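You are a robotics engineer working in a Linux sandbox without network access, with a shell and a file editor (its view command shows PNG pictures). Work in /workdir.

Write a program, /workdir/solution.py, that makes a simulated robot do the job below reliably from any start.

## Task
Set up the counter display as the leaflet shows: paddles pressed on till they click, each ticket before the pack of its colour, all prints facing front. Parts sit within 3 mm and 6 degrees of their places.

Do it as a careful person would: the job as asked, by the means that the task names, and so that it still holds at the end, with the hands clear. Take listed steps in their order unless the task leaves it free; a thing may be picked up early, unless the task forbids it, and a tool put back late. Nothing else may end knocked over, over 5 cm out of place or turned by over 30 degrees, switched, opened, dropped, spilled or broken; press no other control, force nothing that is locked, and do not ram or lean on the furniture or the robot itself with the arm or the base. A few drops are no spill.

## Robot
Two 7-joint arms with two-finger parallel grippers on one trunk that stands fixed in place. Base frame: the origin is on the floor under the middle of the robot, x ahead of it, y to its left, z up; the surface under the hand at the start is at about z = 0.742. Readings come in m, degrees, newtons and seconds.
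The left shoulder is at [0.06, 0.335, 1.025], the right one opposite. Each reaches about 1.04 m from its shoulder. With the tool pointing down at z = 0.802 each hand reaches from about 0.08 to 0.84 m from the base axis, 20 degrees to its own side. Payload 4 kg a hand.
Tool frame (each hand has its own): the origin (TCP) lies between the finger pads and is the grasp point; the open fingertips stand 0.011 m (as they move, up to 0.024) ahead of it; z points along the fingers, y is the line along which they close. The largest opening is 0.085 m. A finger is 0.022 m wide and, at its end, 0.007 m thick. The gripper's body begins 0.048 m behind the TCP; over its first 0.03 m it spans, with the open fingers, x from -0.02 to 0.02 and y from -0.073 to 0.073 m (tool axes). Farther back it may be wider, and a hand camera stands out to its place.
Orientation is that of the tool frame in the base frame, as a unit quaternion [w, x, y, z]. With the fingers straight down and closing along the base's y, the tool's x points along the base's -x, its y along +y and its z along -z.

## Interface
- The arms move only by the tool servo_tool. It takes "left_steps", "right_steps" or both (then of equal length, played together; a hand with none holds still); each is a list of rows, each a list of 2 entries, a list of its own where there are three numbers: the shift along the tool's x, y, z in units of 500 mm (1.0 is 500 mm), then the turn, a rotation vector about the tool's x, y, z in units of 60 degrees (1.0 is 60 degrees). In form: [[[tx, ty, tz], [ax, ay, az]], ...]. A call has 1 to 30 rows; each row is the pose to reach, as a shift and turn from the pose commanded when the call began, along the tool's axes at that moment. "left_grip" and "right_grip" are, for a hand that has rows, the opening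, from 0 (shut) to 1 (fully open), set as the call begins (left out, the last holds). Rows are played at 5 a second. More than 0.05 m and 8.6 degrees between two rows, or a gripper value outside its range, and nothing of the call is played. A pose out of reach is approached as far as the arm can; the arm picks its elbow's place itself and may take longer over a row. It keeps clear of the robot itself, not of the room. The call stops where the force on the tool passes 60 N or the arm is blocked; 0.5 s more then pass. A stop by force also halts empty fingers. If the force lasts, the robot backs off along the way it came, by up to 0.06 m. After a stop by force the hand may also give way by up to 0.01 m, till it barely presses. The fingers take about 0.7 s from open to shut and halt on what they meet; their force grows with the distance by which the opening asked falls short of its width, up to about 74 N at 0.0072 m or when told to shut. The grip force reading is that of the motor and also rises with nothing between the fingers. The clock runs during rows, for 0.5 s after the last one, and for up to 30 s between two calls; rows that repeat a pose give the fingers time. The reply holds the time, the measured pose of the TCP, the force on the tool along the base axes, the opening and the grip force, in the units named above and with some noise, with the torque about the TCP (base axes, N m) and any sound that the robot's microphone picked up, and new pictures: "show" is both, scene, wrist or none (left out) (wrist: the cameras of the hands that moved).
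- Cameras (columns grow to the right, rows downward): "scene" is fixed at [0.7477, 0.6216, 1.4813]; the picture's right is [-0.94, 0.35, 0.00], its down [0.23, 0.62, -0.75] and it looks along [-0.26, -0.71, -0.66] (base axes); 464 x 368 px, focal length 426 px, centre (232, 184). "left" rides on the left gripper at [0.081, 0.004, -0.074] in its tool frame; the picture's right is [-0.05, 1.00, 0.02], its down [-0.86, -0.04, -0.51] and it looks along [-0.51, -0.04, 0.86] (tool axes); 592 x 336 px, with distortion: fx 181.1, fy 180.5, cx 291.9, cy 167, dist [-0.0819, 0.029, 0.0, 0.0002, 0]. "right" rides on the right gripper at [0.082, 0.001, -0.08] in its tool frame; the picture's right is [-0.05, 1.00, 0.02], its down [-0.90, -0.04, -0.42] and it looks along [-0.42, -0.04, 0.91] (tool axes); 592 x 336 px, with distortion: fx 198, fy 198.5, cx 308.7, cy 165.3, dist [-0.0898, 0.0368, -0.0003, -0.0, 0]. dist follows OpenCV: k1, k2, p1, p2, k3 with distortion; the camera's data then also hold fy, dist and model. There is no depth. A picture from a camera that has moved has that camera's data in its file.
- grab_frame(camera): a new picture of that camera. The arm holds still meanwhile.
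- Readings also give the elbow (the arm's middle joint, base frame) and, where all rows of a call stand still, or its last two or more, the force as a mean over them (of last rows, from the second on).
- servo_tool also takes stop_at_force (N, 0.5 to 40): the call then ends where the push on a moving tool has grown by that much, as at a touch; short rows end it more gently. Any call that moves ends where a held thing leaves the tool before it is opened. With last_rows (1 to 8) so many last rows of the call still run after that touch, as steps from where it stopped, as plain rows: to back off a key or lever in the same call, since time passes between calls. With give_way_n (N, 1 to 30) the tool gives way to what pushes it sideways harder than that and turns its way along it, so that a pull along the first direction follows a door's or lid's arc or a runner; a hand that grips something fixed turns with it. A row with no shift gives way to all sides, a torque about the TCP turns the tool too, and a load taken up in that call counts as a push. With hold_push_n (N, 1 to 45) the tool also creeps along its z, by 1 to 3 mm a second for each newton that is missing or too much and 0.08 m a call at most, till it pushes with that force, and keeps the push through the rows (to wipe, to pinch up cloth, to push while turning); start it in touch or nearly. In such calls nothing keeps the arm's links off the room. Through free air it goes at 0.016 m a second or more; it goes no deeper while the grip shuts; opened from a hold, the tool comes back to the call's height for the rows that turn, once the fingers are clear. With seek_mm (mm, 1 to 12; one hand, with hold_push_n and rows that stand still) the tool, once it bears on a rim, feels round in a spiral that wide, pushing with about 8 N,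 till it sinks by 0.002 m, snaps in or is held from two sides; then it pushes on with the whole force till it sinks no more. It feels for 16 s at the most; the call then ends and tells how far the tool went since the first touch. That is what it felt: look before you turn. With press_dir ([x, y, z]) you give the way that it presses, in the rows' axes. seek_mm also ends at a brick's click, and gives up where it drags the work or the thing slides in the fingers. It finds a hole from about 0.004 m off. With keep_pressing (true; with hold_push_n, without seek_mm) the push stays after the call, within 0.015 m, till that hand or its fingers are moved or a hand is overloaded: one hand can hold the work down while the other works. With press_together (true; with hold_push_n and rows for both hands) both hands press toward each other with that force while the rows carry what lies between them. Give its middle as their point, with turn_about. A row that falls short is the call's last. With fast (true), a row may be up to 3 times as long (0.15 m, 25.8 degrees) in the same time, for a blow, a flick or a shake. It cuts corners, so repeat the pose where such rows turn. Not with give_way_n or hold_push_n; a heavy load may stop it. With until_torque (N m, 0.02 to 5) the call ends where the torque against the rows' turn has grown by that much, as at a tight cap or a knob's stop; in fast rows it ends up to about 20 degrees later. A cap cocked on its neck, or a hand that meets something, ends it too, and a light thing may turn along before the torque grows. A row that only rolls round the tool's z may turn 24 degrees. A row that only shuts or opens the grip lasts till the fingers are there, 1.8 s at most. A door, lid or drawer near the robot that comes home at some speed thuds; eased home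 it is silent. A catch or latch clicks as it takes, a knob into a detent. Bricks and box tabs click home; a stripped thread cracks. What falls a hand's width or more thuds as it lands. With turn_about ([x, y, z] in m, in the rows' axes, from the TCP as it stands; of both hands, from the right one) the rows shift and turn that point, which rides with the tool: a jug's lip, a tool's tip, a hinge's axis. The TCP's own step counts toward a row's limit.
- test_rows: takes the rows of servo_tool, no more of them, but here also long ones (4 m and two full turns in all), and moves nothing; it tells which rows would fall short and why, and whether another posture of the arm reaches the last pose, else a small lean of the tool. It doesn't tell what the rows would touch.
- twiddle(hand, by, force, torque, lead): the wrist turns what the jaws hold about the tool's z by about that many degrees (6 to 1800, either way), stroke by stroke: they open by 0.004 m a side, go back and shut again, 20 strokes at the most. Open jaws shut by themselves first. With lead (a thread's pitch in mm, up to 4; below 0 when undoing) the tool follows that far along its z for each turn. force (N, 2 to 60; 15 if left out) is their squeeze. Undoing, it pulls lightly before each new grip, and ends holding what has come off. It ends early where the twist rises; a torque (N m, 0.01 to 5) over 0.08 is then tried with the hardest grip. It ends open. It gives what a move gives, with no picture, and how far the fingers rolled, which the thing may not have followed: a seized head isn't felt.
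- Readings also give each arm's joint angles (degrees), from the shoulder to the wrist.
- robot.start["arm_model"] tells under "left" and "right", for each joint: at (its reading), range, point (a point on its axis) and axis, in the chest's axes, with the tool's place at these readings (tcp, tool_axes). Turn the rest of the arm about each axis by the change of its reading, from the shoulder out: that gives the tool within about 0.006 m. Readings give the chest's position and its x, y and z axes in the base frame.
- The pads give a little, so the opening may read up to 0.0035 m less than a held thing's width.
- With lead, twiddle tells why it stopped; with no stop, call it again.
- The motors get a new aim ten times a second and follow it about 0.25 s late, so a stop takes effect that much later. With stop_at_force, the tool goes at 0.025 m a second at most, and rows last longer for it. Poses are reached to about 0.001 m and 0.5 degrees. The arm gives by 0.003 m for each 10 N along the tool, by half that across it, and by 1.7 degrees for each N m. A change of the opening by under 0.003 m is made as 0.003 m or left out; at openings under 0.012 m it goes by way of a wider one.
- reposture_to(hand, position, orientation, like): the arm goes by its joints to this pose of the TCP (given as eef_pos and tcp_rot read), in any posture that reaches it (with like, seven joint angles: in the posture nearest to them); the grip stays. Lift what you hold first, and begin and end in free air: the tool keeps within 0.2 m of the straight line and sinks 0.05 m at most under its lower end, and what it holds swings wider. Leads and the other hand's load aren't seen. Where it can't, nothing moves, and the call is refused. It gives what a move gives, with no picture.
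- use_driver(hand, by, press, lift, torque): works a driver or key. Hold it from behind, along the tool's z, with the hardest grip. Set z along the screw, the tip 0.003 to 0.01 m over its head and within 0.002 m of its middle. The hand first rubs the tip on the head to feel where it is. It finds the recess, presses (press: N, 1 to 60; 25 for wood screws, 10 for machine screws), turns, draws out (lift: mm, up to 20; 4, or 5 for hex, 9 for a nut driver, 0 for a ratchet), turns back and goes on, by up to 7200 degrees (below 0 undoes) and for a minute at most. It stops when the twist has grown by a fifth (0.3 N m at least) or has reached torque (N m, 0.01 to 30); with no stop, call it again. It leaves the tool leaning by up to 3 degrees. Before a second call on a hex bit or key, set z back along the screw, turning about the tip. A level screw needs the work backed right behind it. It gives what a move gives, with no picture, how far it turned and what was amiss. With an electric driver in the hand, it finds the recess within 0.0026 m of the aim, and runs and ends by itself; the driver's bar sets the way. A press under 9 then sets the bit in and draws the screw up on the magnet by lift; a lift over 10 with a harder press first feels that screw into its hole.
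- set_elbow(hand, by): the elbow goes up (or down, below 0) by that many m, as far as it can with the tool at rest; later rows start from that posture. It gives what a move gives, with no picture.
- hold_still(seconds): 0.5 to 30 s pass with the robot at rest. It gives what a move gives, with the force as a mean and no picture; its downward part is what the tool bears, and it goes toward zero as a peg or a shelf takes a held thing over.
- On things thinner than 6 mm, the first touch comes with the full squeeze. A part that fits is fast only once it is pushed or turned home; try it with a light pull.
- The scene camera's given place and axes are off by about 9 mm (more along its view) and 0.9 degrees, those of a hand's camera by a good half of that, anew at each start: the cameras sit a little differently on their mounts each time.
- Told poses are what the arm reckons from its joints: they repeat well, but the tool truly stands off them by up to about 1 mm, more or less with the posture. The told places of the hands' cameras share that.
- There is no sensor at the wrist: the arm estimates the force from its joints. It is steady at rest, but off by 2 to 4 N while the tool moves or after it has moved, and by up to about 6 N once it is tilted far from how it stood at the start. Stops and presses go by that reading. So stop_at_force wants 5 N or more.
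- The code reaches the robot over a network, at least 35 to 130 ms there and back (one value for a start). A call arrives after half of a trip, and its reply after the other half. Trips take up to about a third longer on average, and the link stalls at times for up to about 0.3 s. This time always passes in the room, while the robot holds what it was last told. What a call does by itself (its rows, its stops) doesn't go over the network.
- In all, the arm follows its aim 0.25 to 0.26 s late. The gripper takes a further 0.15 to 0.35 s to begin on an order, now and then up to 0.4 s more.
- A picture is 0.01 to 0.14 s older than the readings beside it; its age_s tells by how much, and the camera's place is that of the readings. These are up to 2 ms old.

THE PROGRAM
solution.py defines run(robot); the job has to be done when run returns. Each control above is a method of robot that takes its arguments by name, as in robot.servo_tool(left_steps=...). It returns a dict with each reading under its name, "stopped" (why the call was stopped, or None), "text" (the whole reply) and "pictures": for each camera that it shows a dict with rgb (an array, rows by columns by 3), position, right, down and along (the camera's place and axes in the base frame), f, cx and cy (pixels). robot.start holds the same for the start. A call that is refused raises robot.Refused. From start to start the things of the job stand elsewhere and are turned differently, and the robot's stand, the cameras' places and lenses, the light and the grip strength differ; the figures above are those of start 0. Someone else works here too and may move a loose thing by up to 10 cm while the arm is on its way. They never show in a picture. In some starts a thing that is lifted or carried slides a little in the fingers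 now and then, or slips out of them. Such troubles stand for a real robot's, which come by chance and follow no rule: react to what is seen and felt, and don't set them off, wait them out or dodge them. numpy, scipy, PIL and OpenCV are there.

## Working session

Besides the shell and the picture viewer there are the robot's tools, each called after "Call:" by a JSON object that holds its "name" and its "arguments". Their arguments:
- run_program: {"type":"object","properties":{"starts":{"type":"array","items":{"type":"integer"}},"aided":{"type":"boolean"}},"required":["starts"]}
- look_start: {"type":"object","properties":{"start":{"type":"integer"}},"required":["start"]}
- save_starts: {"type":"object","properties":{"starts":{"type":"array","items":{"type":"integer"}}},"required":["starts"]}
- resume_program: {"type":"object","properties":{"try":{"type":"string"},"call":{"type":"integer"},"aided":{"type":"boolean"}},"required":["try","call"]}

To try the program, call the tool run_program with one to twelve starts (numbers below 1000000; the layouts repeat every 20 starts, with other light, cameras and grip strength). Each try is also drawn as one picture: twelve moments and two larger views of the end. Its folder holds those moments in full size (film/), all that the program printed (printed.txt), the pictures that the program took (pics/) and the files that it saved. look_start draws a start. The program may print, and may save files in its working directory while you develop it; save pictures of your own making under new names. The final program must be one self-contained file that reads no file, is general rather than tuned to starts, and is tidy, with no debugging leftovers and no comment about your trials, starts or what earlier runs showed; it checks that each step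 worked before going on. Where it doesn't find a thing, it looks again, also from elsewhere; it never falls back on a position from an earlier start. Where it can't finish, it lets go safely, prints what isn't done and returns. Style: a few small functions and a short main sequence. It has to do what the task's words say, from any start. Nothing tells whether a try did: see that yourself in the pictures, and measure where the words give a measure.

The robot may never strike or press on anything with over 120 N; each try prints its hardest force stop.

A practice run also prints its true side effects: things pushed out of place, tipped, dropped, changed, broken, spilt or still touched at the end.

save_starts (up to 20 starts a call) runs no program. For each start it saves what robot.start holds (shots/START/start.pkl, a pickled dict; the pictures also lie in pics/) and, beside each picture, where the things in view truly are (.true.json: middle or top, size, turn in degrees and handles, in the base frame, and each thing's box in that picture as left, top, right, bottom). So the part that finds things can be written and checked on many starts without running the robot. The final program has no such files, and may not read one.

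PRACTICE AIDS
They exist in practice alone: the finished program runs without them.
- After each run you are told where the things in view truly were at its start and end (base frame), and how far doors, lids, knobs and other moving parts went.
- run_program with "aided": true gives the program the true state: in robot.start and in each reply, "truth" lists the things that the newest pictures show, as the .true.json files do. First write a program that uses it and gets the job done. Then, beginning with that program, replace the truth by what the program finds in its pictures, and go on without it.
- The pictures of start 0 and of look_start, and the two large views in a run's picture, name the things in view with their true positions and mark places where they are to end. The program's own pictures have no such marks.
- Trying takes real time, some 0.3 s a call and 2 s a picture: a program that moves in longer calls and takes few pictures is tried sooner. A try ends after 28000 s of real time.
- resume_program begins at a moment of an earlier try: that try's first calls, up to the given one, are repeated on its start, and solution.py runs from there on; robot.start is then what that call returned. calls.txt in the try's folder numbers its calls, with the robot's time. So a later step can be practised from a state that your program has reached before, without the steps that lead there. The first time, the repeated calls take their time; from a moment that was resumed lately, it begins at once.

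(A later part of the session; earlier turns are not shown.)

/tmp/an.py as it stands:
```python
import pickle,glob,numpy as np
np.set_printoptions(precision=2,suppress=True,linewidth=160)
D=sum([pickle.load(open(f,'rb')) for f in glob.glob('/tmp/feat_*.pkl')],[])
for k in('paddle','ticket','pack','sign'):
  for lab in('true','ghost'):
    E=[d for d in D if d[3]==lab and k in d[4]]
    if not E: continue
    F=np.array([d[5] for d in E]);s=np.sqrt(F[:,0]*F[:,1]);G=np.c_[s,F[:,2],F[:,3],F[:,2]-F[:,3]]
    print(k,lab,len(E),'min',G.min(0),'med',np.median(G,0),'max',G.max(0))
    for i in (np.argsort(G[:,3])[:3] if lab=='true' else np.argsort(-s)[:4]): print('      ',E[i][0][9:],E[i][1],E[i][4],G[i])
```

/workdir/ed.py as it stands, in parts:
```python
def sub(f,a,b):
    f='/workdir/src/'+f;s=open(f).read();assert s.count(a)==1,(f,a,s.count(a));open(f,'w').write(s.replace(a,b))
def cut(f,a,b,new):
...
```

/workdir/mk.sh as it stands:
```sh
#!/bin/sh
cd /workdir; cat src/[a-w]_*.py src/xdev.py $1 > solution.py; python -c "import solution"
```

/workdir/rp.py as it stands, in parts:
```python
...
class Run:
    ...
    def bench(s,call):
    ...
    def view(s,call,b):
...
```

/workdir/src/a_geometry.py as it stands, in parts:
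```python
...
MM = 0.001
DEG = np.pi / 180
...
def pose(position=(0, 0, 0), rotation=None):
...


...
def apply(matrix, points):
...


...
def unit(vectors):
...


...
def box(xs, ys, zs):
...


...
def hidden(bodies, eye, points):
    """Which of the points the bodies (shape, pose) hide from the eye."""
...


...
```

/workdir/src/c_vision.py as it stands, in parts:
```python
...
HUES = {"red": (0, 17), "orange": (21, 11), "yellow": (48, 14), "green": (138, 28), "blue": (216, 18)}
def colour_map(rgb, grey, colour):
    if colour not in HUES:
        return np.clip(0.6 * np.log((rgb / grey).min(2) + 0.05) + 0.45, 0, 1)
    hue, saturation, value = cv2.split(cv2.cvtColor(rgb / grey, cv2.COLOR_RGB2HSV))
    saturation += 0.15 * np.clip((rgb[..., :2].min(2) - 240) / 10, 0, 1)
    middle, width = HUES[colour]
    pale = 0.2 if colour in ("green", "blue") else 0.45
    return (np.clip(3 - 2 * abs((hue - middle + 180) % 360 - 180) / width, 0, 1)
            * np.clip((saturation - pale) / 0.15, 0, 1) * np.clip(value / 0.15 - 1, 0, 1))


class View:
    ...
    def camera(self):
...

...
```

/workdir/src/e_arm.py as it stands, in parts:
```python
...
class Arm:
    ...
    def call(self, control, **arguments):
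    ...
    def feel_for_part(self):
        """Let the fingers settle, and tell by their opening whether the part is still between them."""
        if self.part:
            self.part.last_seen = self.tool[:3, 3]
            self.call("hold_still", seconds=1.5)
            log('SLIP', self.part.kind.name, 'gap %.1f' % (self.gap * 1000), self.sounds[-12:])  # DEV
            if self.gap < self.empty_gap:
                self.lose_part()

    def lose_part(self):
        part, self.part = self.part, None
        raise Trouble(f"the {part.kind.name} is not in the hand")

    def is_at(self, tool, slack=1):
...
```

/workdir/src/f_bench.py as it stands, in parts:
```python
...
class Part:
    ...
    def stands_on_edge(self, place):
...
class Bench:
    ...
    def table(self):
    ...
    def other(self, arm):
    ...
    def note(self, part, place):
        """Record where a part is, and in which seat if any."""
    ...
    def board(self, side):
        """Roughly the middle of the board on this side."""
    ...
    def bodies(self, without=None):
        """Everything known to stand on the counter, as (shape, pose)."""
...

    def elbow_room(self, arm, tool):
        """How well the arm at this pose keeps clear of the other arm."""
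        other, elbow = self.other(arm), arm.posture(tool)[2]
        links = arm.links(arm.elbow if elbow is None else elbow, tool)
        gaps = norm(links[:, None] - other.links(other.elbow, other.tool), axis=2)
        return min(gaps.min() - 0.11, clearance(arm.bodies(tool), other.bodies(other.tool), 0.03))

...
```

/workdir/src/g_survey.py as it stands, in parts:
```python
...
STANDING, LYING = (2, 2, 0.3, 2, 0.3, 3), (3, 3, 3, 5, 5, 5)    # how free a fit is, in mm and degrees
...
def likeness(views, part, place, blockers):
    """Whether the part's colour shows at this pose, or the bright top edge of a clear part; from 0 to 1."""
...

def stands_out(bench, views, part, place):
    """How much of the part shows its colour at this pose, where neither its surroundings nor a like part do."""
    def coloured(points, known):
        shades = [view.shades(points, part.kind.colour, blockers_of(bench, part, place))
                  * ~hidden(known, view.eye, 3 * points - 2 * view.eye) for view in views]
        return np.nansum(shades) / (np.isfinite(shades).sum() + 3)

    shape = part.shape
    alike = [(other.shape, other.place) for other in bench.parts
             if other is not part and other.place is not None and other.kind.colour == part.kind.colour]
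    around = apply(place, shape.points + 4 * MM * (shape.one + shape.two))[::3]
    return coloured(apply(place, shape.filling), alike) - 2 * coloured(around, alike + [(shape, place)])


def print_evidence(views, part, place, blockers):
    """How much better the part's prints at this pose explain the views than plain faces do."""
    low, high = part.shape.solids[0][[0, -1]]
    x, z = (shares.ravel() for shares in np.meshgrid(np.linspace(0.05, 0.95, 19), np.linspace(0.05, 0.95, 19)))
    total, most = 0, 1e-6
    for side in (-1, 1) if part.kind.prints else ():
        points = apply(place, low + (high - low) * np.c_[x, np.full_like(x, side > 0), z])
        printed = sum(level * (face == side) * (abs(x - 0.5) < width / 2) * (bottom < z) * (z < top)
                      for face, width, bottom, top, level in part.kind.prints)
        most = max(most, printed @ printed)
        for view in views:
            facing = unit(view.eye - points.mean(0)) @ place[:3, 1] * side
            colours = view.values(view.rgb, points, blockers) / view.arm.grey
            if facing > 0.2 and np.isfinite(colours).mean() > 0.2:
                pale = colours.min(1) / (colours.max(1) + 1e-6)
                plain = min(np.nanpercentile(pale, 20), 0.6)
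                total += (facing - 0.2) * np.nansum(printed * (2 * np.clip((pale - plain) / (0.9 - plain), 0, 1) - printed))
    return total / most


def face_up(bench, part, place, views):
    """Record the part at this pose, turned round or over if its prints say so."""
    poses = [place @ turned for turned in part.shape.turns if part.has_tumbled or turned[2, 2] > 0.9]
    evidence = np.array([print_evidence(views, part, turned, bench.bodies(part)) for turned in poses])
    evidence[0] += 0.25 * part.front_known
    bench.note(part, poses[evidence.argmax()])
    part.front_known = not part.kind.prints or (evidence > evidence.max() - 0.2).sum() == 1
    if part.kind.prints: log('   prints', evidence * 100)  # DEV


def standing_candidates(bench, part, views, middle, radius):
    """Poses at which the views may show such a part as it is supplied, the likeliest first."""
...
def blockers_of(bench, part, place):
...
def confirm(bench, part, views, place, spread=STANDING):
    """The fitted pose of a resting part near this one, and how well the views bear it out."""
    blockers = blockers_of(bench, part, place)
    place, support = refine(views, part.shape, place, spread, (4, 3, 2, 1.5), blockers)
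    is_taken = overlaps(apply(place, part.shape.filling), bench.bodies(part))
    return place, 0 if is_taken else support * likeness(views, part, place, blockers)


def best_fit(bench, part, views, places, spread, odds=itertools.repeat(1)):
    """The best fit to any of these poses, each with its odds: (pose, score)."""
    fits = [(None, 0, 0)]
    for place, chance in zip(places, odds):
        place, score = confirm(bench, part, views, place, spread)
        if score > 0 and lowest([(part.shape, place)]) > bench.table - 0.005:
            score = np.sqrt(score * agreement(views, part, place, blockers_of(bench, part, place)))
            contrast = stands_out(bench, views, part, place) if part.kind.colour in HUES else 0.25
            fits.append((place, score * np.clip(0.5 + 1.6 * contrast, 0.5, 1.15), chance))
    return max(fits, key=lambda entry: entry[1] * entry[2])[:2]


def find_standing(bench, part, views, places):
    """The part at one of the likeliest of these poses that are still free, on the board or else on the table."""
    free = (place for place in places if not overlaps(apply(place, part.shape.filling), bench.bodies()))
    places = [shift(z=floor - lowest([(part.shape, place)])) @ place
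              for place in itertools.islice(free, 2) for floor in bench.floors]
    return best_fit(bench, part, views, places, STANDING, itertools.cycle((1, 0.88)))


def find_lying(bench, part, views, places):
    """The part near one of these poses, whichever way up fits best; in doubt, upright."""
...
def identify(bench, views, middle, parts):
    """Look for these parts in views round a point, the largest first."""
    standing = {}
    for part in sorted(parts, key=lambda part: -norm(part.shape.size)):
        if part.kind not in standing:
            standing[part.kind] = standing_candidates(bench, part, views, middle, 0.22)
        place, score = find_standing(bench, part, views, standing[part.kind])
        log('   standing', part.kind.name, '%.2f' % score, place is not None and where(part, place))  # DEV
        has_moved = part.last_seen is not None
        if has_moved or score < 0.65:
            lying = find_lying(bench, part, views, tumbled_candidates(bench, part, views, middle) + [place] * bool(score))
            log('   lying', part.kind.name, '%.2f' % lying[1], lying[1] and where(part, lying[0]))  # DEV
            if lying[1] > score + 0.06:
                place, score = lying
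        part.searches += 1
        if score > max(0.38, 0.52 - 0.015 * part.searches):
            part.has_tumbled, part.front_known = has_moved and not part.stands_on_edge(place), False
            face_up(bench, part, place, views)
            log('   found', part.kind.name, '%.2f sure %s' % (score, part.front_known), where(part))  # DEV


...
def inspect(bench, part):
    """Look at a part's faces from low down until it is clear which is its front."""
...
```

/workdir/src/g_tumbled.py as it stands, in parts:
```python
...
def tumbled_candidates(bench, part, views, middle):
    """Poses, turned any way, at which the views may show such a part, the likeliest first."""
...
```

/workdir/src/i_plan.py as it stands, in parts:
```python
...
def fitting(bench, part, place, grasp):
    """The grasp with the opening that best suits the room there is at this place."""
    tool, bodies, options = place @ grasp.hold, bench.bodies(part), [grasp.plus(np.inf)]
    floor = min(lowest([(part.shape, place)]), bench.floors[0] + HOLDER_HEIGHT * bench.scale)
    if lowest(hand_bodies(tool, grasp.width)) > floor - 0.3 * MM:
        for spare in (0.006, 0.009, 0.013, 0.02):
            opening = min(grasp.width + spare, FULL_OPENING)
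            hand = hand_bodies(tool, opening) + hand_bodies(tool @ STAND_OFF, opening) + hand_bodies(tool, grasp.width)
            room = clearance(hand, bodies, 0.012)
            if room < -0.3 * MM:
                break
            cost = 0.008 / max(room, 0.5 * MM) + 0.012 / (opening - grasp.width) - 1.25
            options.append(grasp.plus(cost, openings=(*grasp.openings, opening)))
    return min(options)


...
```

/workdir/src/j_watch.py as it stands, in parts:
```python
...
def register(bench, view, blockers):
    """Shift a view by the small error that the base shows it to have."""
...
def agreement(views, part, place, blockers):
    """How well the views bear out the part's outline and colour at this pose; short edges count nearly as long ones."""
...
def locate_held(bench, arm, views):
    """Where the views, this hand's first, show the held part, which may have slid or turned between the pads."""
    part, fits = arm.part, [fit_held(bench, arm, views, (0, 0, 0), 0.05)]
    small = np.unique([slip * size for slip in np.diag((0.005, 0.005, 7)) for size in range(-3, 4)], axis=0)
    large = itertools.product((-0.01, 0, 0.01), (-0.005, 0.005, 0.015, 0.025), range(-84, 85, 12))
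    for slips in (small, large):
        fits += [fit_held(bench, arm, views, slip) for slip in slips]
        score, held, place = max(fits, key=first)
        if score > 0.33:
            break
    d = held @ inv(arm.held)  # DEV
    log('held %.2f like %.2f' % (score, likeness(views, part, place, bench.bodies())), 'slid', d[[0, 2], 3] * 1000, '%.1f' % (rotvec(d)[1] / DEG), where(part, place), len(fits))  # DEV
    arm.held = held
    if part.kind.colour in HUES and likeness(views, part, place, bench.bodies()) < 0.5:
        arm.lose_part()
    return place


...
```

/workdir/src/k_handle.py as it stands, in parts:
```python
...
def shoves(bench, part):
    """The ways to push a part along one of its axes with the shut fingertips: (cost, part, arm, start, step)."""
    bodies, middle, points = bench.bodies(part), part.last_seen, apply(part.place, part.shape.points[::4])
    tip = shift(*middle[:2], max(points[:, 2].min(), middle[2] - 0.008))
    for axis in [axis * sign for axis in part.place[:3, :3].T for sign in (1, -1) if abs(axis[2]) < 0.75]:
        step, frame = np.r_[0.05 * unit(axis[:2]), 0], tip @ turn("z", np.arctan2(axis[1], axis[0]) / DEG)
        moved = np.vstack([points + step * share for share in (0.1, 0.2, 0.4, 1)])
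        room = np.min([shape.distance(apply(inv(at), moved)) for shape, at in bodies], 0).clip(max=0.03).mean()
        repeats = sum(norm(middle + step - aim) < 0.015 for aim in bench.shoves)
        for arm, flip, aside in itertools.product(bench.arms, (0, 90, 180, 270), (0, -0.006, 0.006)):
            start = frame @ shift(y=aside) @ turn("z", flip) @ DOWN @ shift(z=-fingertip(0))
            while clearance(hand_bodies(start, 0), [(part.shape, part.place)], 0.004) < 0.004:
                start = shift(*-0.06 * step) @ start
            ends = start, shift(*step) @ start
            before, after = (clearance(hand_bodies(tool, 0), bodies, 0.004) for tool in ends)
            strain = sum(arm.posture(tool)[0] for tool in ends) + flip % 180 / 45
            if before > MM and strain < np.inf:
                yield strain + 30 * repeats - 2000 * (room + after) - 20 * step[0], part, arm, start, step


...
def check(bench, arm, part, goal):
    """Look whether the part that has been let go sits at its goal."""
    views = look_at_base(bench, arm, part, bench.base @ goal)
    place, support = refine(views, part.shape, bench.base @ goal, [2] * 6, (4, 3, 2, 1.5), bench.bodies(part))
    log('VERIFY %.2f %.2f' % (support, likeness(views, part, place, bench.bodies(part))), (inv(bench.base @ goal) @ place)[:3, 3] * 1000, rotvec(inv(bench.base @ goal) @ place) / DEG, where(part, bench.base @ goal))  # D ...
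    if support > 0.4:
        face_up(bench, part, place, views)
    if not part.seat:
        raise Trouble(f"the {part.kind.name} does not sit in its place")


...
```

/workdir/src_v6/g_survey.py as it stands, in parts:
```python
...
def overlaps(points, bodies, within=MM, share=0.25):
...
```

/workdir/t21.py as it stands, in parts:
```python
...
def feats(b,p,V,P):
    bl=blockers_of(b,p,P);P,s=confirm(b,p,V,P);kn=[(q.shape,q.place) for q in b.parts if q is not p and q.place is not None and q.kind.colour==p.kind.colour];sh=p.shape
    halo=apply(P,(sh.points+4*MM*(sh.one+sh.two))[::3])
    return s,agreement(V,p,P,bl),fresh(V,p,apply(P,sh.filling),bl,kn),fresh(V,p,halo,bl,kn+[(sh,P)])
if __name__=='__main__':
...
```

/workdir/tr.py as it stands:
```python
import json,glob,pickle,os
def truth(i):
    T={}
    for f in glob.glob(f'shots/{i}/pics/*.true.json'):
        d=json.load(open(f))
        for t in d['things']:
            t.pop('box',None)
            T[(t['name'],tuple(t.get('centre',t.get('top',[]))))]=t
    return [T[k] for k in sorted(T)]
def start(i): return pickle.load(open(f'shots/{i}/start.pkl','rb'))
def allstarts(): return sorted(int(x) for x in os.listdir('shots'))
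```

```bash
cd /workdir && cat > /tmp/e5.py <<'E'
from ed import *
f='k_handle.py'
sub(f,"np.r_[0.05 * unit(axis[:2]), 0]","np.r_[0.042 * unit(axis[:2]), 0]")
sub(f,"        repeats = sum(norm(middle + step - aim) < 0.015 for aim in bench.shoves)\n","        doubts = sum(norm(middle + step - aim) < 0.015 for aim in bench.shoves) + part.stands_on_edge(part.place)\n")
sub(f,"30 * repeats","30 * doubts")
sub(f,'''        face_up(bench, part, place, views)
    if not part.seat:''','''        face_up(bench, part, place, views)
    if part.seat and not part.front_known:
        inspect(bench, part)
    if not part.seat:''')
sub('i_plan.py',"for spare in (0.006, 0.009, 0.013, 0.02):","for spare in (0.002, 0.004, 0.006, 0.009, 0.013, 0.02):")
sub('i_plan.py',"cost = 0.008 / max(room, 0.5 * MM) + 0.012 / (opening - grasp.width) - 1.25","cost = 0.008 / max(room, 0.5 * MM) + 0.012 / (opening - grasp.width) - 1.25 + 10 * (spare < 0.005)")
sub('j_watch.py','''    if part.kind.colour in HUES and likeness(views, part, place, bench.bodies()) < 0.5:
        arm.lose_part()''','''    if part.kind.is_soft and likeness(views, part, place, bench.bodies()) < 0.35:
        arm.lose_part()''')
f='e_arm.py'
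sub(f,'''            self.part.last_seen = self.tool[:3, 3]
            self.call("hold_still"''','''            self.call("hold_still"''')
sub(f,'''        part, self.part = self.part, None
''','''        part, self.part = self.part, None
        part.last_seen = self.tool[:3, 3]
''')
sub('f_bench.py','''    def elbow_room(''','''    def is_taken(self, part, place):
        """Whether something else fills much of the room that the part would need at this pose."""
        points, (base, *others) = apply(place, part.shape.filling), self.bodies(part)
        return overlaps(points, [base], -MM) or overlaps(points, others)

    def elbow_room(''')
f='g_survey.py'
sub(f,'''    is_taken = overlaps(apply(place, part.shape.filling), bench.bodies(part))
    return place, 0 if is_taken else''','''    return place, 0 if bench.is_taken(part, place) else''')
sub(f,"if not overlaps(apply(place, part.shape.filling), bench.bodies()))","if not bench.is_taken(part, place))")
sub(f,'''    evidence[0] += 0.25 * part.front_known
    bench.note(part, poses[evidence.argmax()])
    part.front_known = not part.kind.prints or (evidence > evidence.max() - 0.2).sum() == 1
''','''    best = evidence.argmax() if evidence.max() > evidence[0] + (0.25 if part.front_known or part.seat else 0) else 0
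    bench.note(part, poses[best])
    part.front_known = not part.kind.prints or (evidence > evidence[best] - 0.2).sum() == 1
''')
E
PYTHONPATH=/workdir python /tmp/e5.py; grep -h "held" runs/01[67]_*/log.txt | awk '$5<0.9 {print $5}' | sort -n | head -20 | tr '\n' ' '; grep -h -B1 "pack is not in" runs/01[4567]_*/log.txt | grep held | cut -c1-40; python - <<'E'
from rp import *
import dev
R=Run('018_start129')
for hi in (642,784):
  b=R.bench(hi);p=[p for p in b.parts if p.kind.name=='green ticket'][0];G=b.base@[s for s in b.seats if s.kind is p.kind][0].goal;b.note(p,None)
  V=[R.view(c,b) for c in R.rec if hi-14<=c<=hi];mid=np.r_[G[:2,3],b.table+.03]
  for reg in(0,1):
    if reg:
        for v in V: register(b,v,b.bodies()[1:])
    for P,s in (find_standing(b,p,V,standing_candidates(b,p,V,mid,.22)),best_fit(b,p,V,[G],LYING),find_lying(b,p,V,tumbled_candidates(b,p,V,mid))):
        if s: print(hi,reg,'%.2f'%s,apply(inv(G)@P,p.shape.middle)*1000,'tilt %.0f'%(np.arcsin(P[2,1])/DEG),np.array([confirm(b,p,V,P)[1],agreement(V,p,P,blockers_of(b,p,P)),stands_out(b,V,p,P),likeness(V,p,P,blockers_of(b,p,P))]))
E
```

```text
0.00 0.01 0.28 0.46 0.47 0.51 0.52 0.52 0.53 0.53 0.55 0.56 0.56 0.57 0.58 0.58 0.59 0.59 0.60 0.61 419 held 0.11 like 0.00 slid [-0.3 1.5] 
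495 held 0.13 like 0.01 slid [2.4 5.5] -
642 0 0.67 [ 0.23  1.79 17.11] tilt -0 [0.63 0.56 0.45 1.  ]
642 0 0.67 [ 0.25 -0.11 20.27] tilt -1 [0.63 0.55 0.43 1.  ]
642 0 0.64 [-0.05 10.5  21.41] tilt -28 [0.65 0.54 0.36 1.  ]
642 1 0.65 [ 0.21  0.99 17.13] tilt 0 [0.61 0.53 0.41 1.  ]
642 1 0.69 [ 0.24 -1.07 20.57] tilt -2 [0.65 0.57 0.45 1.  ]
642 1 0.59 [ 0.04 -1.09 24.33] tilt -6 [0.55 0.49 0.53 1.  ]
784 0 0.55 [-0.49  1.92 17.22] tilt 1 [0.51 0.48 0.42 1.  ]
784 0 0.62 [ 0.52  1.15 20.7 ] tilt -2 [0.56 0.52 0.51 1.  ]
784 0 0.70 [ 0.67  9.78 21.38] tilt 23 [0.65 0.6  0.39 1.  ]
784 1 0.55 [ 0.    1.26 17.25] tilt 0 [0.47 0.46 0.4  1.  ]
784 1 0.65 [ 0.46  0.48 20.67] tilt -1 [0.6  0.54 0.47 1.  ]
784 1 0.64 [ 0.34  9.36 21.57] tilt 25 [0.56 0.59 0.37 1.  ]
```

```bash
cd /workdir && cat > /tmp/e6.py <<'E'
from ed import *
cut('g_survey.py','def stands_out(','def print_evidence','''def stands_out(bench, views, part, place):
    """How well the part's silhouette at this pose matches a patch of its colour that no like part accounts for."""
    alike = [(other.shape, other.place) for other in bench.parts
             if other is not part and other.place is not None and other.kind.colour == part.kind.colour]
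    steps, both, either = np.linspace(-0.55, 0.55, 25) * norm(part.shape.size), 0, 10
    for view in views:
        points = apply(place, part.shape.middle) + box(steps, steps, [0]) @ view.camera[:3, :3].T
        beyond = 3 * points - 2 * view.eye
        inside = hidden([(part.shape, place)], view.eye, beyond)
        shades = view.shades(points, part.kind.colour, blockers_of(bench, part, place)) * ~hidden(alike, view.eye, beyond)
        both, either = both + np.nansum(shades * inside), either + np.nansum(np.maximum(shades, inside))
    return both / either


''')
E
PYTHONPATH=/workdir python /tmp/e6.py; sed -i 's/fresh(V,p,halo,bl,kn+\[(sh,P)\])$/stands_out(b,V,p,P)/' t21.py; sed -i 's/G=np.c_\[s,F\[:,2\],F\[:,3\],F\[:,2\]-F\[:,3\]\]/G=np.c_[s,F[:,2],F[:,3],s*np.sqrt(F[:,3].clip(0))]/; s/np.argsort(-s)/np.argsort(-G[:,3])/' /tmp/an.py; cat > /tmp/t.py <<'E'
from rp import *
R=Run('018_start129')
for hi in (642,784):
    b=R.bench(hi);p=[p for p in b.parts if p.kind.name=='green ticket'][0];G=b.base@[s for s in b.seats if s.kind is p.kind][0].goal;b.note(p,None)
    V=[R.view(c,b) for c in R.rec if hi-14<=c<=hi];W=[q[1] for q in R.rec[min(c for c in R.rec if c>hi)]['parts'] if q[0]=='green ticket'][0]
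    for P,s in (best_fit(b,p,V,[G],LYING),best_fit(b,p,V,[W],LYING)): print(hi,'%.2f'%s,'tilt %.0f'%(np.arcsin(P[2,1])/DEG),'%.2f'%stands_out(b,V,p,P))
E
export OMP_NUM_THREADS=1; PYTHONPATH=. python /tmp/t.py; (python t21.py $(ls runs | grep ^016_) & python t21.py $(ls runs | grep ^017_); wait); python /tmp/an.py
```

```text
paddle true 90 min [0.63 0.54 0.42 0.41] med [0.83 0.91 0.75 0.73] max [0.91 0.99 0.84 0.81]
       102 209 paddle [0.63 0.55 0.43 0.41]
       102 39 paddle [0.65 0.54 0.42 0.42]
       102 209 paddle [0.69 0.56 0.49 0.48]
paddle ghost 28 min [ 0. -0. -0.  0.] med [0.34 0.02 0.01 0.04] max [0.53 0.29 0.15 0.12]
       100 235 paddle [0.46 0.04 0.07 0.12]
       108 38 paddle [0.43 0.03 0.03 0.08]
       114 673 paddle [0.18 0.15 0.15 0.07]
       115 299 paddle [0.37 0.09 0.03 0.07]
ticket true 85 min [0.54 0.37 0.32 0.36] med [0.77 0.69 0.58 0.59] max [0.89 0.99 0.83 0.75]
       129 81 green ticket [0.64 0.51 0.32 0.36]
       115 78 orange ticket [0.63 0.48 0.38 0.38]
       129 81 blue ticket [0.56 0.61 0.48 0.38]
ticket ghost 52 min [ 0. -0. -0.  0.] med [0.4  0.01 0.02 0.05] max [0.67 0.87 0.34 0.27]
       114 641 green ticket [0.48 0.4  0.32 0.27]
       107 597 orange ticket [0.52 0.87 0.22 0.24]
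       102 209 orange ticket [0.44 0.52 0.21 0.2 ]
       114 343 orange ticket [0.39 0.46 0.24 0.19]
pack true 75 min [0.75 0.65 0.55 0.58] med [0.86 0.86 0.83 0.78] max [0.96 0.98 0.91 0.91]
       102 78 orange pack [0.78 0.66 0.57 0.58]
       101 77 orange pack [0.76 0.72 0.65 0.61]
       115 78 orange pack [0.83 0.66 0.55 0.62]
pack ghost 3 min [0.19 0.   0.01 0.02] med [0.23 0.02 0.02 0.04] max [0.3  0.08 0.05 0.07]
       105 574 orange pack [0.3  0.08 0.05 0.07]
       109 593 orange pack [0.23 0.   0.02 0.04]
       109 557 orange pack [0.19 0.02 0.01 0.02]
sign true 25 min [0.67 0.45 0.54 0.53] med [0.77 0.6  0.62 0.6 ] max [0.82 0.7  0.7  0.69]
       113 78 sign [0.67 0.55 0.62 0.53]
       117 84 sign [0.74 0.48 0.55 0.55]
       129 81 sign [0.68 0.69 0.66 0.55]
sign ghost 8 min [ 0. -0. -0.  0.] med [ 0.19 -0.    0.    0.01] max [0.46 0.01 0.01 0.04]
       104 78 sign [0.41 0.01 0.01 0.04]
       100 78 sign [0.16 0.   0.01 0.01]
       110 77 sign [0.2  0.   0.   0.01]
       118 78 sign [ 0.46 -0.    0.    0.01]Traceback (most recent call last):
  File "/tmp/t.py", line 1, in <module>
    from rp import *
  File "/workdir/rp.py", line 2, in <module>
    from dev import *
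  File "/workdir/dev.py", line 2, in <module>
    exec(''.join(open(f).read() for f in sorted(glob.glob('/workdir/src/[a-w]_*.py'))))
    ~~~~^^^^^^^^^^^^^^^^^^^^^^^^^^^^^^^^^^^^^^^^^^^^^^^^^^^^^^^^^^^^^^^^^^^^^^^^^^^^^^^
  File "<string>", line 9, in <module>
ModuleNotFoundError: No module named 'cv2'
```

```bash
cd /workdir && python - <<'E'
from ed import *
sub('g_survey.py','''            contrast = stands_out(bench, views, part, place) if part.kind.colour in HUES else 0.25
            fits.append((place, score * np.clip(0.5 + 1.6 * contrast, 0.5, 1.15), chance))
''','''            fits.append((place, np.sqrt(score * max(0, patch) / 0.45), chance))
''')
sub('g_survey.py','''            score = np.sqrt(score * agreement(views, part, place, blockers_of(bench, part, place)))
''','''            score *= agreement(views, part, place, blockers_of(bench, part, place))
            patch = stands_out(bench, views, part, place) if part.kind.colour in HUES else 0.36
''')
E
export OMP_NUM_THREADS=1; python - < /tmp/t.py; mkdir -p /tmp/t11; (python t17.py $(ls runs | grep '^01[45]_') > /tmp/a.txt 2>&1 & python t16.py $(ls runs | grep ^015_) > /tmp/b.txt 2>&1 ; wait); sed 's/div\.[0-9]* //g' /tmp/a.txt | cut -c1-150; sed 's/prints \[[^]]*\] |//; s/ sure / /' /tmp/b.txt | cut -c1-150
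```

```text
642 0.51 tilt -1 0.35
642 0.45 tilt -28 0.26
784 0.47 tilt -2 0.33
784 0.51 tilt -23 0.32
014_start0 fen.78 pad.09 pad.04 pad.11 sig.83 pac.10 pac.12 pac.08 tic.73 tic.88 tic.86 maxerr 1.2
014_start1 fen.81 pad.15 pad.93 pad.08 sig.93 pac.12 pac.27 pac.01 tic.95 tic.92 tic.97 maxerr 1.3
014_start10 fen.76 pad.07 pad.10 pad.09 sig.86 pac.91 pac.16 pac.02 tic.75 tic.67 tic.98 maxerr 2.1
014_start3 fen.83 pad.12 pad.00 pad.75 sig.76 pac.11 pac.18 pac.67 tic.55 tic.58 tic.67 maxerr 1.8
        standing orange ticket 0.55 e1.6 t0/0 y0 0.54 e1.4 t0/2 y-0
        standing green ticket 0.58 e1.7 t0/1 y1 0.58 e1.5 t0/1 y-180
014_start4 fen.80 pad.05 pad.10 pad.09 sig.91 pac.23 pac.14 pac.06 tic.92 tic.95 tic.10 maxerr 2.1
014_start6 fen.81 pad.09 pad.98 pad.03 sig.84 pac.03 pac.18 pac.14 tic.91 tic.75 tic.86 maxerr 1.7
014_start7 fen.81 pad.00 pad.06 pad.96 sig.50 pac.90 pac.06 pac.97 tic.66 tic.70 tic.82 maxerr 2.5
        standing sign 0.50 e1.9 t2/1 y180 0.77 e0.8 t2/2 y180
014_start9 fen.76 pad.06 pad.06 pad.02 sig.93 pac.99 pac.23 pac.10 tic.81 tic.77 tic.79 maxerr 1.5
015_start1 fen.81 pad.17 pad.94 pad.08 sig.95 pac.12 pac.26 pac.01 tic.97 tic.92 tic.98 maxerr 1.5
015_start10 fen.76 pad.06 pad.09 pad.07 sig.85 pac.92 pac.15 pac.03 tic.73 tic.70 tic.94 maxerr 2.1
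015_start13 fen.84 pad.04 pad.01 pad.97 sig.80 pac.04 pac.16 pac.07 tic.84 tic.78 tic.90 maxerr 1.8
015_start15 fen.81 pad.06 pad.06 pad.03 sig.86 pac.94 pac.24 pac.04 tic.71 tic.55 tic.72 maxerr 0.9
        standing green ticket 0.55 e0.4 t0/1 y0 0.56 e0.6 t0/1 y0
015_start3 fen.83 pad.13 pad.04 pad.77 sig.75 pac.09 pac.18 pac.66 tic.55 tic.59 tic.65 maxerr 1.7
        standing orange ticket 0.55 e1.5 t0/0 y0 0.57 e1.3 t0/1 y-0
        standing green ticket 0.59 e1.7 t0/1 y0 0.58 e1.6 t0/1 y0
        standing blue ticket 0.65 e1.7 t0/1 y1 0.65 e2.0 t0/2 y-179
015_start4 fen.81 pad.06 pad.09 pad.08 sig.95 pac.23 pac.14 pac.08 tic.91 tic.94 tic.10 maxerr 1.9
015_start7 fen.80 pad.98 pad.06 pad.99 sig.50 pac.92 pac.06 pac.98 tic.71 tic.71 tic.83 maxerr 2.5
        standing sign 0.50 e1.7 t2/1 y180 0.79 e0.6 t2/2 y-0
015_start9 fen.78 pad.06 pad.05 pad.02 sig.95 pac.03 pac.26 pac.13 tic.79 tic.76 tic.78 maxerr 1.3
1 451 green pack: standing 0.55 e12.5 t39/0 y178 | lying 1.19 e1.3 t39/38 y180 |  found 1.19 True e1.3 t39/38 y-0 | 
1 483 blue pack: standing 0.00 False | lying 1.23 e0.6 t89/89 y0 |  found 1.23 True e0.6 t89/89 y0 | 
1 599 blue ticket: standing 0.20 e114.4 t81/0 y-59 | lying 1.05 e0.7 t81/80 y-180 |  found 1.05 False e0.7 t81/80 y0 | 
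1 628 sign: standing 0.59 e4.0 t0/3 y-180 | lying 0.96 e0.8 t0/0 y-180 |  found 0.96 True e0.8 t0/0 y0 | 
10 520 green pack: standing 0.00 False | lying 0.89 e1.2 t76/75 y0 |  found 0.89 True e1.2 t76/75 y0 | 
10 559 blue pack: standing 0.72 e4.0 t0/2 y-180 | lying 1.12 e0.7 t0/0 y180 |  found 1.12 False e0.7 t0/0 y-0 | 
10 588 orange ticket: standing 0.00 False | lying 1.20 e0.6 t90/92 y180 |  found 1.20 False e0.6 t90/92 y180 | 
10 619 green ticket: standing 0.63 e2.5 t90/1 y88 | lying 0.81 e0.9 t90/90 y174 |  found 0.81 False e0.9 t90/90 y-6 | 
10 681 sign: standing 0.00 False | lying 0.73 e0.6 t93/94 y180 |  found 0.73 True e0.6 t93/94 y-0 | 
13 152 divider: standing 0.21 e63.5 t90/0 y-7 | lying 0.73 e1.2 t90/91 y-94 | found 0.73 True e1.2 t90/91 y-94 | 
13 183 divider: standing 0.32 e72.3 t90/0 y2 | lying 0.79 e0.8 t63/64 y0 | found 0.79 True e0.8 t63/64 y0 | 
13 249 paddle: standing 1.01 e1.0 t90/90 y111 | lying 1.01 e0.9 t90/90 y105 | found 1.01 True e1.0 t90/90 y111 | 
13 559 paddle: standing 1.06 e1.2 t0/1 y0 | lying 1.06 e1.3 t0/1 y-0 | found 1.06 True e1.2 t0/1 y0 | 
13 592 paddle: standing 0.60 e3.0 t90/90 y-175 | lying 1.02 e0.3 t90/90 y-1 | found 1.02 True e0.3 t90/90 y-1 | 
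13 644 paddle: standing 0.23 e36.7 t90/90 y3 | lying 0.24 e36.9 t90/90 y1 | 
13 674 fence: standing 0.26 e24.7 t92/1 y177 | lying 0.76 e1.1 t92/92 y-1 | found 0.76 True e1.1 t92/92 y-1 | 
13 838 orange pack: standing 1.02 e1.5 t0/0 y179 | lying 1.03 e1.5 t0/0 y-1 |  found 1.02 True e1.5 t0/0 y-1 | 
13 1014 orange pack: standing 0.00 False | lying 0.07 e24.9 t0/37 y-177 | 
13 1181 orange pack: standing 0.00 False | lying 0.00 0 | 
13 1211 orange pack: standing 0.00 False | lying 1.21 e1.3 t90/90 y29 |  found 1.21 True e1.3 t90/90 y-151 | 
13 1383 green pack: standing 0.77 e4.9 t90/1 y-93 | lying 1.08 e1.0 t90/90 y-154 |  found 1.08 True e1.0 t90/90 y-154 | 
13 1641 green pack: standing 0.36 e25.1 t98/1 y-118 | lying 0.91 e2.6 t98/83 y-1 |  found 0.91 True e2.6 t98/97 y-1 | 
13 1670 blue pack: standing 0.00 False | lying 1.14 e1.5 t90/89 y175 |  found 1.14 True e1.5 t90/89 y175 | 
13 1731 green ticket: standing 0.07 e169.7 t90/1 y-173 | lying 0.98 e1.9 t90/90 y0 |  found 0.98 False e1.9 t90/90 y0 | 
15 203 divider: standing 0.83 e0.6 t0/0 y0 | lying 0.83 e0.6 t0/0 y0 | found 0.83 True e0.6 t0/0 y0 | 
15 323 paddle: standing 0.00 False | lying 0.10 e15.6 t0/147 y-3 | 
15 351 paddle: standing 0.68 e0.9 t90/90 y33 | lying 0.75 e1.9 t90/87 y-121 | found 0.75 True e1.9 t90/87 y-121 | 
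3 430 orange pack: standing 0.00 False | lying 0.79 e0.8 t109/71 y-0 |  found 0.79 True e0.8 t109/109 y-0 | 
3 457 green pack: standing 0.39 e13.5 t89/1 y178 | lying 1.06 e1.4 t89/89 y179 |  found 1.06 True e1.4 t89/89 y-1 | 
3 486 blue pack: standing 0.39 e16.4 t83/2 y3 | lying 1.04 e0.4 t83/83 y0 |  found 1.04 True e0.4 t83/83 y0 | 
3 515 orange ticket: standing 0.00 False | lying 0.08 e106.1 t90/35 y-128 | 
3 546 green ticket: standing 0.64 e1.6 t1/1 y-1 | lying 0.65 e1.1 t1/3 y-0 |  found 0.64 True e1.6 t1/1 y-1 | 
3 830 blue ticket: standing 0.81 e1.8 t0/0 y-179 | lying 0.79 e1.7 t0/1 y0 |  found 0.81 True e1.8 t0/0 y1 | 
3 862 blue ticket: standing 0.00 False | lying 0.11 e818.3 t90/56 y-79 | 
3 890 sign: standing 0.86 e0.8 t4/4 y180 | lying 0.86 e0.7 t4/4 y180 |  found 0.86 True e0.8 t4/4 y-0 | 
4 119 fence: standing 0.00 False | lying 0.34 e134.4 t107/169 y88 | 
4 119 divider: standing 0.76 e1.8 t9/3 y-1 | lying 0.88 e0.8 t79/79 y-11 | found 0.88 True e0.8 t79/79 y-11 | 
4 119 divider: standing 0.76 e1.8 t9/3 y-1 | lying 0.84 e0.7 t90/89 y173 | found 0.84 True e0.7 t90/89 y173 | 
4 119 divider: standing 0.76 e1.8 t9/3 y-1 | lying 0.79 e0.5 t9/9 y0 | found 0.76 True e1.8 t9/3 y-1 | 
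4 119 divider: standing 0.24 e34.2 t37/2 y179 | lying 0.50 e4.6 t37/40 y-2 | 
4 147 divider: standing 0.69 e0.8 t6/1 y-0 | lying 0.73 e1.3 t6/5 y0 | found 0.69 True e0.8 t6/1 y-0 | 
4 175 divider: standing 0.81 e1.3 t0/1 y0 | lying 0.81 e1.3 t0/1 y0 | found 0.81 True e1.3 t0/1 y0 | 
4 203 divider: standing 0.83 e1.2 t0/1 y0 | lying 0.83 e1.2 t0/1 y0 | found 0.83 True e1.2 t0/1 y0 | 
4 231 divider: standing 0.77 e1.8 t9/2 y-1 | lying 0.81 e1.0 t9/9 y0 | found 0.77 True e1.8 t9/2 y-1 | 
7 98 sign: standing 0.78 e0.8 t2/2 y180 | lying 0.79 e0.8 t2/2 y180 |  found 0.78 True e0.8 t2/2 y-0 | 
7 364 paddle: standing 0.99 e1.0 t90/90 y-34 | lying 0.99 e0.9 t90/90 y-110 | found 0.99 True e1.0 t90/90 y-34 | 
7 602 blue pack: standing 0.63 e3.1 t0/1 y-179 | lying 1.09 e1.5 t0/1 y0 |  found 1.09 False e1.5 t0/1 y0 | 
7 667 green ticket: standing 0.00 False | lying 0.96 e1.2 t98/84 y179 |  found 0.96 False e1.2 t98/84 y179 | 
7 695 blue ticket: standing 0.00 False | lying 1.27 e2.2 t90/90 y0 |  found 1.27 False e2.2 t90/90 y0 | 
9 249 paddle: standing 0.54 e2.0 t90/90 y4 | lying 1.07 e1.8 t90/90 y0 | found 1.07 True e1.8 t90/90 y0 | 
9 307 paddle: standing 0.56 e2.4 t90/90 y-174 | lying 1.01 e0.4 t90/90 y-0 | found 1.01 True e0.4 t90/90 y-0 | 
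9 337 paddle: standing 0.44 e2.0 t90/90 y-176 | lying 0.98 e1.3 t90/90 y-1 | found 0.98 True e1.3 t90/90 y-1 | 
9 413 fence: standing 0.00 False | lying 0.84 e1.9 t90/90 y-0 | found 0.84 True e1.9 t90/90 y-0 | 
9 479 green pack: standing 0.64 e4.2 t6/2 y-2 | lying 1.19 e1.1 t6/6 y180 |  found 1.19 True e1.1 t6/6 y-0 | 
9 544 orange ticket: standing 0.37 e13.6 t86/0 y179 | lying 0.85 e1.5 t86/86 y-0 |  found 0.85 False e1.5 t86/86 y-0 | 
9 579 green ticket: standing 0.86 e0.3 t0/1 y1 | lying 0.87 e0.4 t0/1 y-179 |  found 0.86 True e0.3 t0/1 y1 | 
```

```bash
cd /workdir && python - <<'E'
from ed import *
f='g_survey.py'
sub(f,"norm(part.shape.size), 0, 10","norm(part.shape.size), 0, 40")
sub(f,''' * ~hidden(alike, view.eye, beyond)
        both, either = both + np.nansum(shades * inside), either + np.nansum(np.maximum(shades, inside))''','''
        shades[hidden(alike, view.eye, beyond)] = np.nan
        both, either = both + np.nansum(shades * inside), either + np.nansum(np.maximum(shades, 0.7 * inside))''')
sub(f,"else 0.36\n","else 0.4\n");sub(f,"np.sqrt(score * max(0, patch) / 0.45)","np.sqrt(2 * score * max(0, patch))")
sub(f,"that are still free, on the board or else on the table.","that are still free; in doubt, on a board.")
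sub(f,'''for floor in bench.floors]
    return best_fit(bench, part, views, places, STANDING, itertools.cycle((1, 0.88)))''','''for floor in (*bench.floors, bench.base[2, 3])]
    return best_fit(bench, part, views, places, STANDING, itertools.cycle((1, 0.88, 0.88)))''')
sub(f,"score < 0.65:","score < 0.75:");sub(f,"lying[1] > score + 0.06","lying[1] > 1.15 * score")
sub(f,"max(0.38, 0.52 - 0.015 * part.searches)","max(0.38, 0.5 - 0.015 * part.searches)")
E
export OMP_NUM_THREADS=1; python - < /tmp/t.py;  sed -i 's/s\*np.sqrt(F\[:,3\].clip(0))/s*np.sqrt(2*F[:,3].clip(0))/' /tmp/an.py; (python t21.py $(ls runs | grep ^016_) & python t21.py $(ls runs | grep ^017_); wait); python /tmp/an.py | grep -A2 "true\|ticket ghost" | cut -c1-110
```

```text
642 0.53 tilt -1 0.40
642 0.46 tilt -28 0.30
784 0.47 tilt -2 0.38
784 0.52 tilt -23 0.36
paddle true 90 min [0.63 0.54 0.5  0.63] med [0.83 0.91 0.79 1.06] max [0.91 0.99 0.86 1.16]
       102 209 paddle [0.63 0.55 0.5  0.63]
       102 39 paddle [0.65 0.54 0.5  0.65]
--
ticket true 85 min [0.54 0.37 0.38 0.55] med [0.77 0.69 0.63 0.87] max [0.89 0.99 0.85 1.06]
       129 81 green ticket [0.64 0.51 0.38 0.55]
       129 81 blue ticket [0.56 0.61 0.53 0.57]
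--
ticket ghost 49 min [ 0. -0. -0.  0.] med [0.38 0.02 0.07 0.13] max [0.6  0.87 0.39 0.42]
       114 641 green ticket [0.48 0.4  0.39 0.42]
       109 689 green ticket [0.51 0.03 0.2  0.32]
--
pack true 75 min [0.75 0.65 0.63 0.88] med [0.86 0.86 0.86 1.12] max [0.96 0.98 0.91 1.28]
       102 78 orange pack [0.78 0.66 0.65 0.88]
       101 77 orange pack [0.76 0.72 0.72 0.91]
--
sign true 25 min [0.67 0.45 0.57 0.76] med [0.77 0.6  0.65 0.86] max [0.82 0.7  0.71 0.97]
       113 78 sign [0.67 0.55 0.65 0.76]
       129 81 sign [0.68 0.69 0.67 0.78]
```

```bash
cd /workdir && export OMP_NUM_THREADS=1; ./mk.sh; (python t17.py 014_start0 014_start3 014_start7 015_start15 015_start9 015_start10 > /tmp/a.txt 2>&1 & python mock.py 9 'green ticket:0:0:180:0:-88:0' > /tmp/b.txt 2>&1 ; wait); sed 's/div\.[0-9]* //g' /tmp/a.txt | cut -c1-150; cut -c1-500 /tmp/b.txt; grep -E "prints|PLAN.*tick|found green t" /tmp/mock9/log.txt | tail -14 | cut -c1-120
```

```text
014_start0 fen.78 pad.06 pad.00 pad.08 sig.80 pac.06 pac.07 pac.05 tic.76 tic.84 tic.86 maxerr 1.2
014_start3 fen.83 pad.09 pad.00 pad.76 sig.73 pac.07 pac.13 pac.69 tic.57 tic.60 tic.69 maxerr 1.8
        standing sign 0.73 e1.0 t2/2 y-179 0.74 e1.0 t2/2 y-179
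        standing orange pack 0.69 e0.5 t0/0 y-180 0.69 e0.3 t0/0 y-180
        standing orange ticket 0.57 e1.6 t0/0 y0 0.57 e1.4 t0/2 y-0
        standing green ticket 0.60 e1.7 t0/1 y1 0.61 e1.5 t0/1 y-180
        standing blue ticket 0.69 e1.8 t0/1 y1 0.67 e2.1 t0/2 y-178
014_start7 fen.81 pad.99 pad.04 pad.94 sig.49 pac.88 pac.01 pac.95 tic.66 tic.69 tic.79 maxerr 2.5
        standing sign 0.49 e1.9 t2/1 y180 0.74 e0.8 t2/2 y180
        standing orange ticket 0.66 e1.4 t0/1 y1 0.69 e1.2 t0/1 y1
        standing green ticket 0.69 e1.6 t0/0 y0 0.69 e1.6 t0/1 y0
015_start15 fen.81 pad.02 pad.04 pad.00 sig.83 pac.92 pac.18 pac.01 tic.71 tic.55 tic.70 maxerr 0.9
        standing orange ticket 0.71 e0.4 t0/0 y0 0.71 e0.6 t0/0 y0
        standing green ticket 0.55 e0.4 t0/1 y0 0.57 e0.6 t0/1 y0
        standing blue ticket 0.70 e0.7 t0/1 y-1 0.70 e0.4 t0/1 y179
015_start9 fen.78 pad.04 pad.01 pad.99 sig.90 pac.01 pac.20 pac.09 tic.81 tic.77 tic.77 maxerr 1.3
015_start10 fen.76 pad.02 pad.05 pad.05 sig.82 pac.89 pac.09 pac.00 tic.73 tic.67 tic.89 maxerr 2.1
        standing orange ticket 0.73 e0.9 t0/0 y0 0.78 e0.8 t0/0 y0
        standing green ticket 0.67 e0.9 t0/0 y0 0.66 e0.7 t0/1 y-180
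Setback: the green ticket is not in the hand
The display is set up.
sim 888 s, cpu 161 s hits 14
blue tick [ 80 -92  -2] -0; cell pack [-80 -37  -1] -0; divider [48  5 -1] 90; divider [-48   5  -1] 90; divider [-112    5   -1] 90; divider [112   5  -1] 90; front fen [  0 -64  -1] -0; green tic [  0 -93  -2] -2; header si [ 0 87 -1] 0; night bul [ 80 -23  -1] -0; orange ti [-80 -92  -1] -0; paddle [-80 -24  -1] -0; paddle [ 0 -4 -1] -0; paddle [80  4 -1] 0; tea light [  0 -27  -1] -0
489 prints [0. -19.6]
499 prints [49.9 0. ]
499 ==== PLAN green ticket 5.3 | r ('y', (0, 0, 35), 0, 0) [-0. 0. 51.7] [23. 12.]
532 prints [0. 0.2]
532 found green ticket 0.62 sure False TRUE-this [0.9 8.2 -2.7] yaw -3 tilt 0/5
535 prints [0. 0.]
539 prints [0. -38.2]
539 ==== PLAN green ticket -11.1 | l ('y', (0, 0, 35), 0, 0) [-0. 0. 55.2] [16. 16.]
570 prints [0. 0.]
578 prints [58.7 0. ]
578 ==== PLAN blue ticket 9.3 | r ('y', (0, 0, 35), -15, 0) [-6.7 0. 57.3] [23. 9.]
606 prints [0. 0.]
614 prints [48.9 0. ]
642 prints [108.9 0. ]
```

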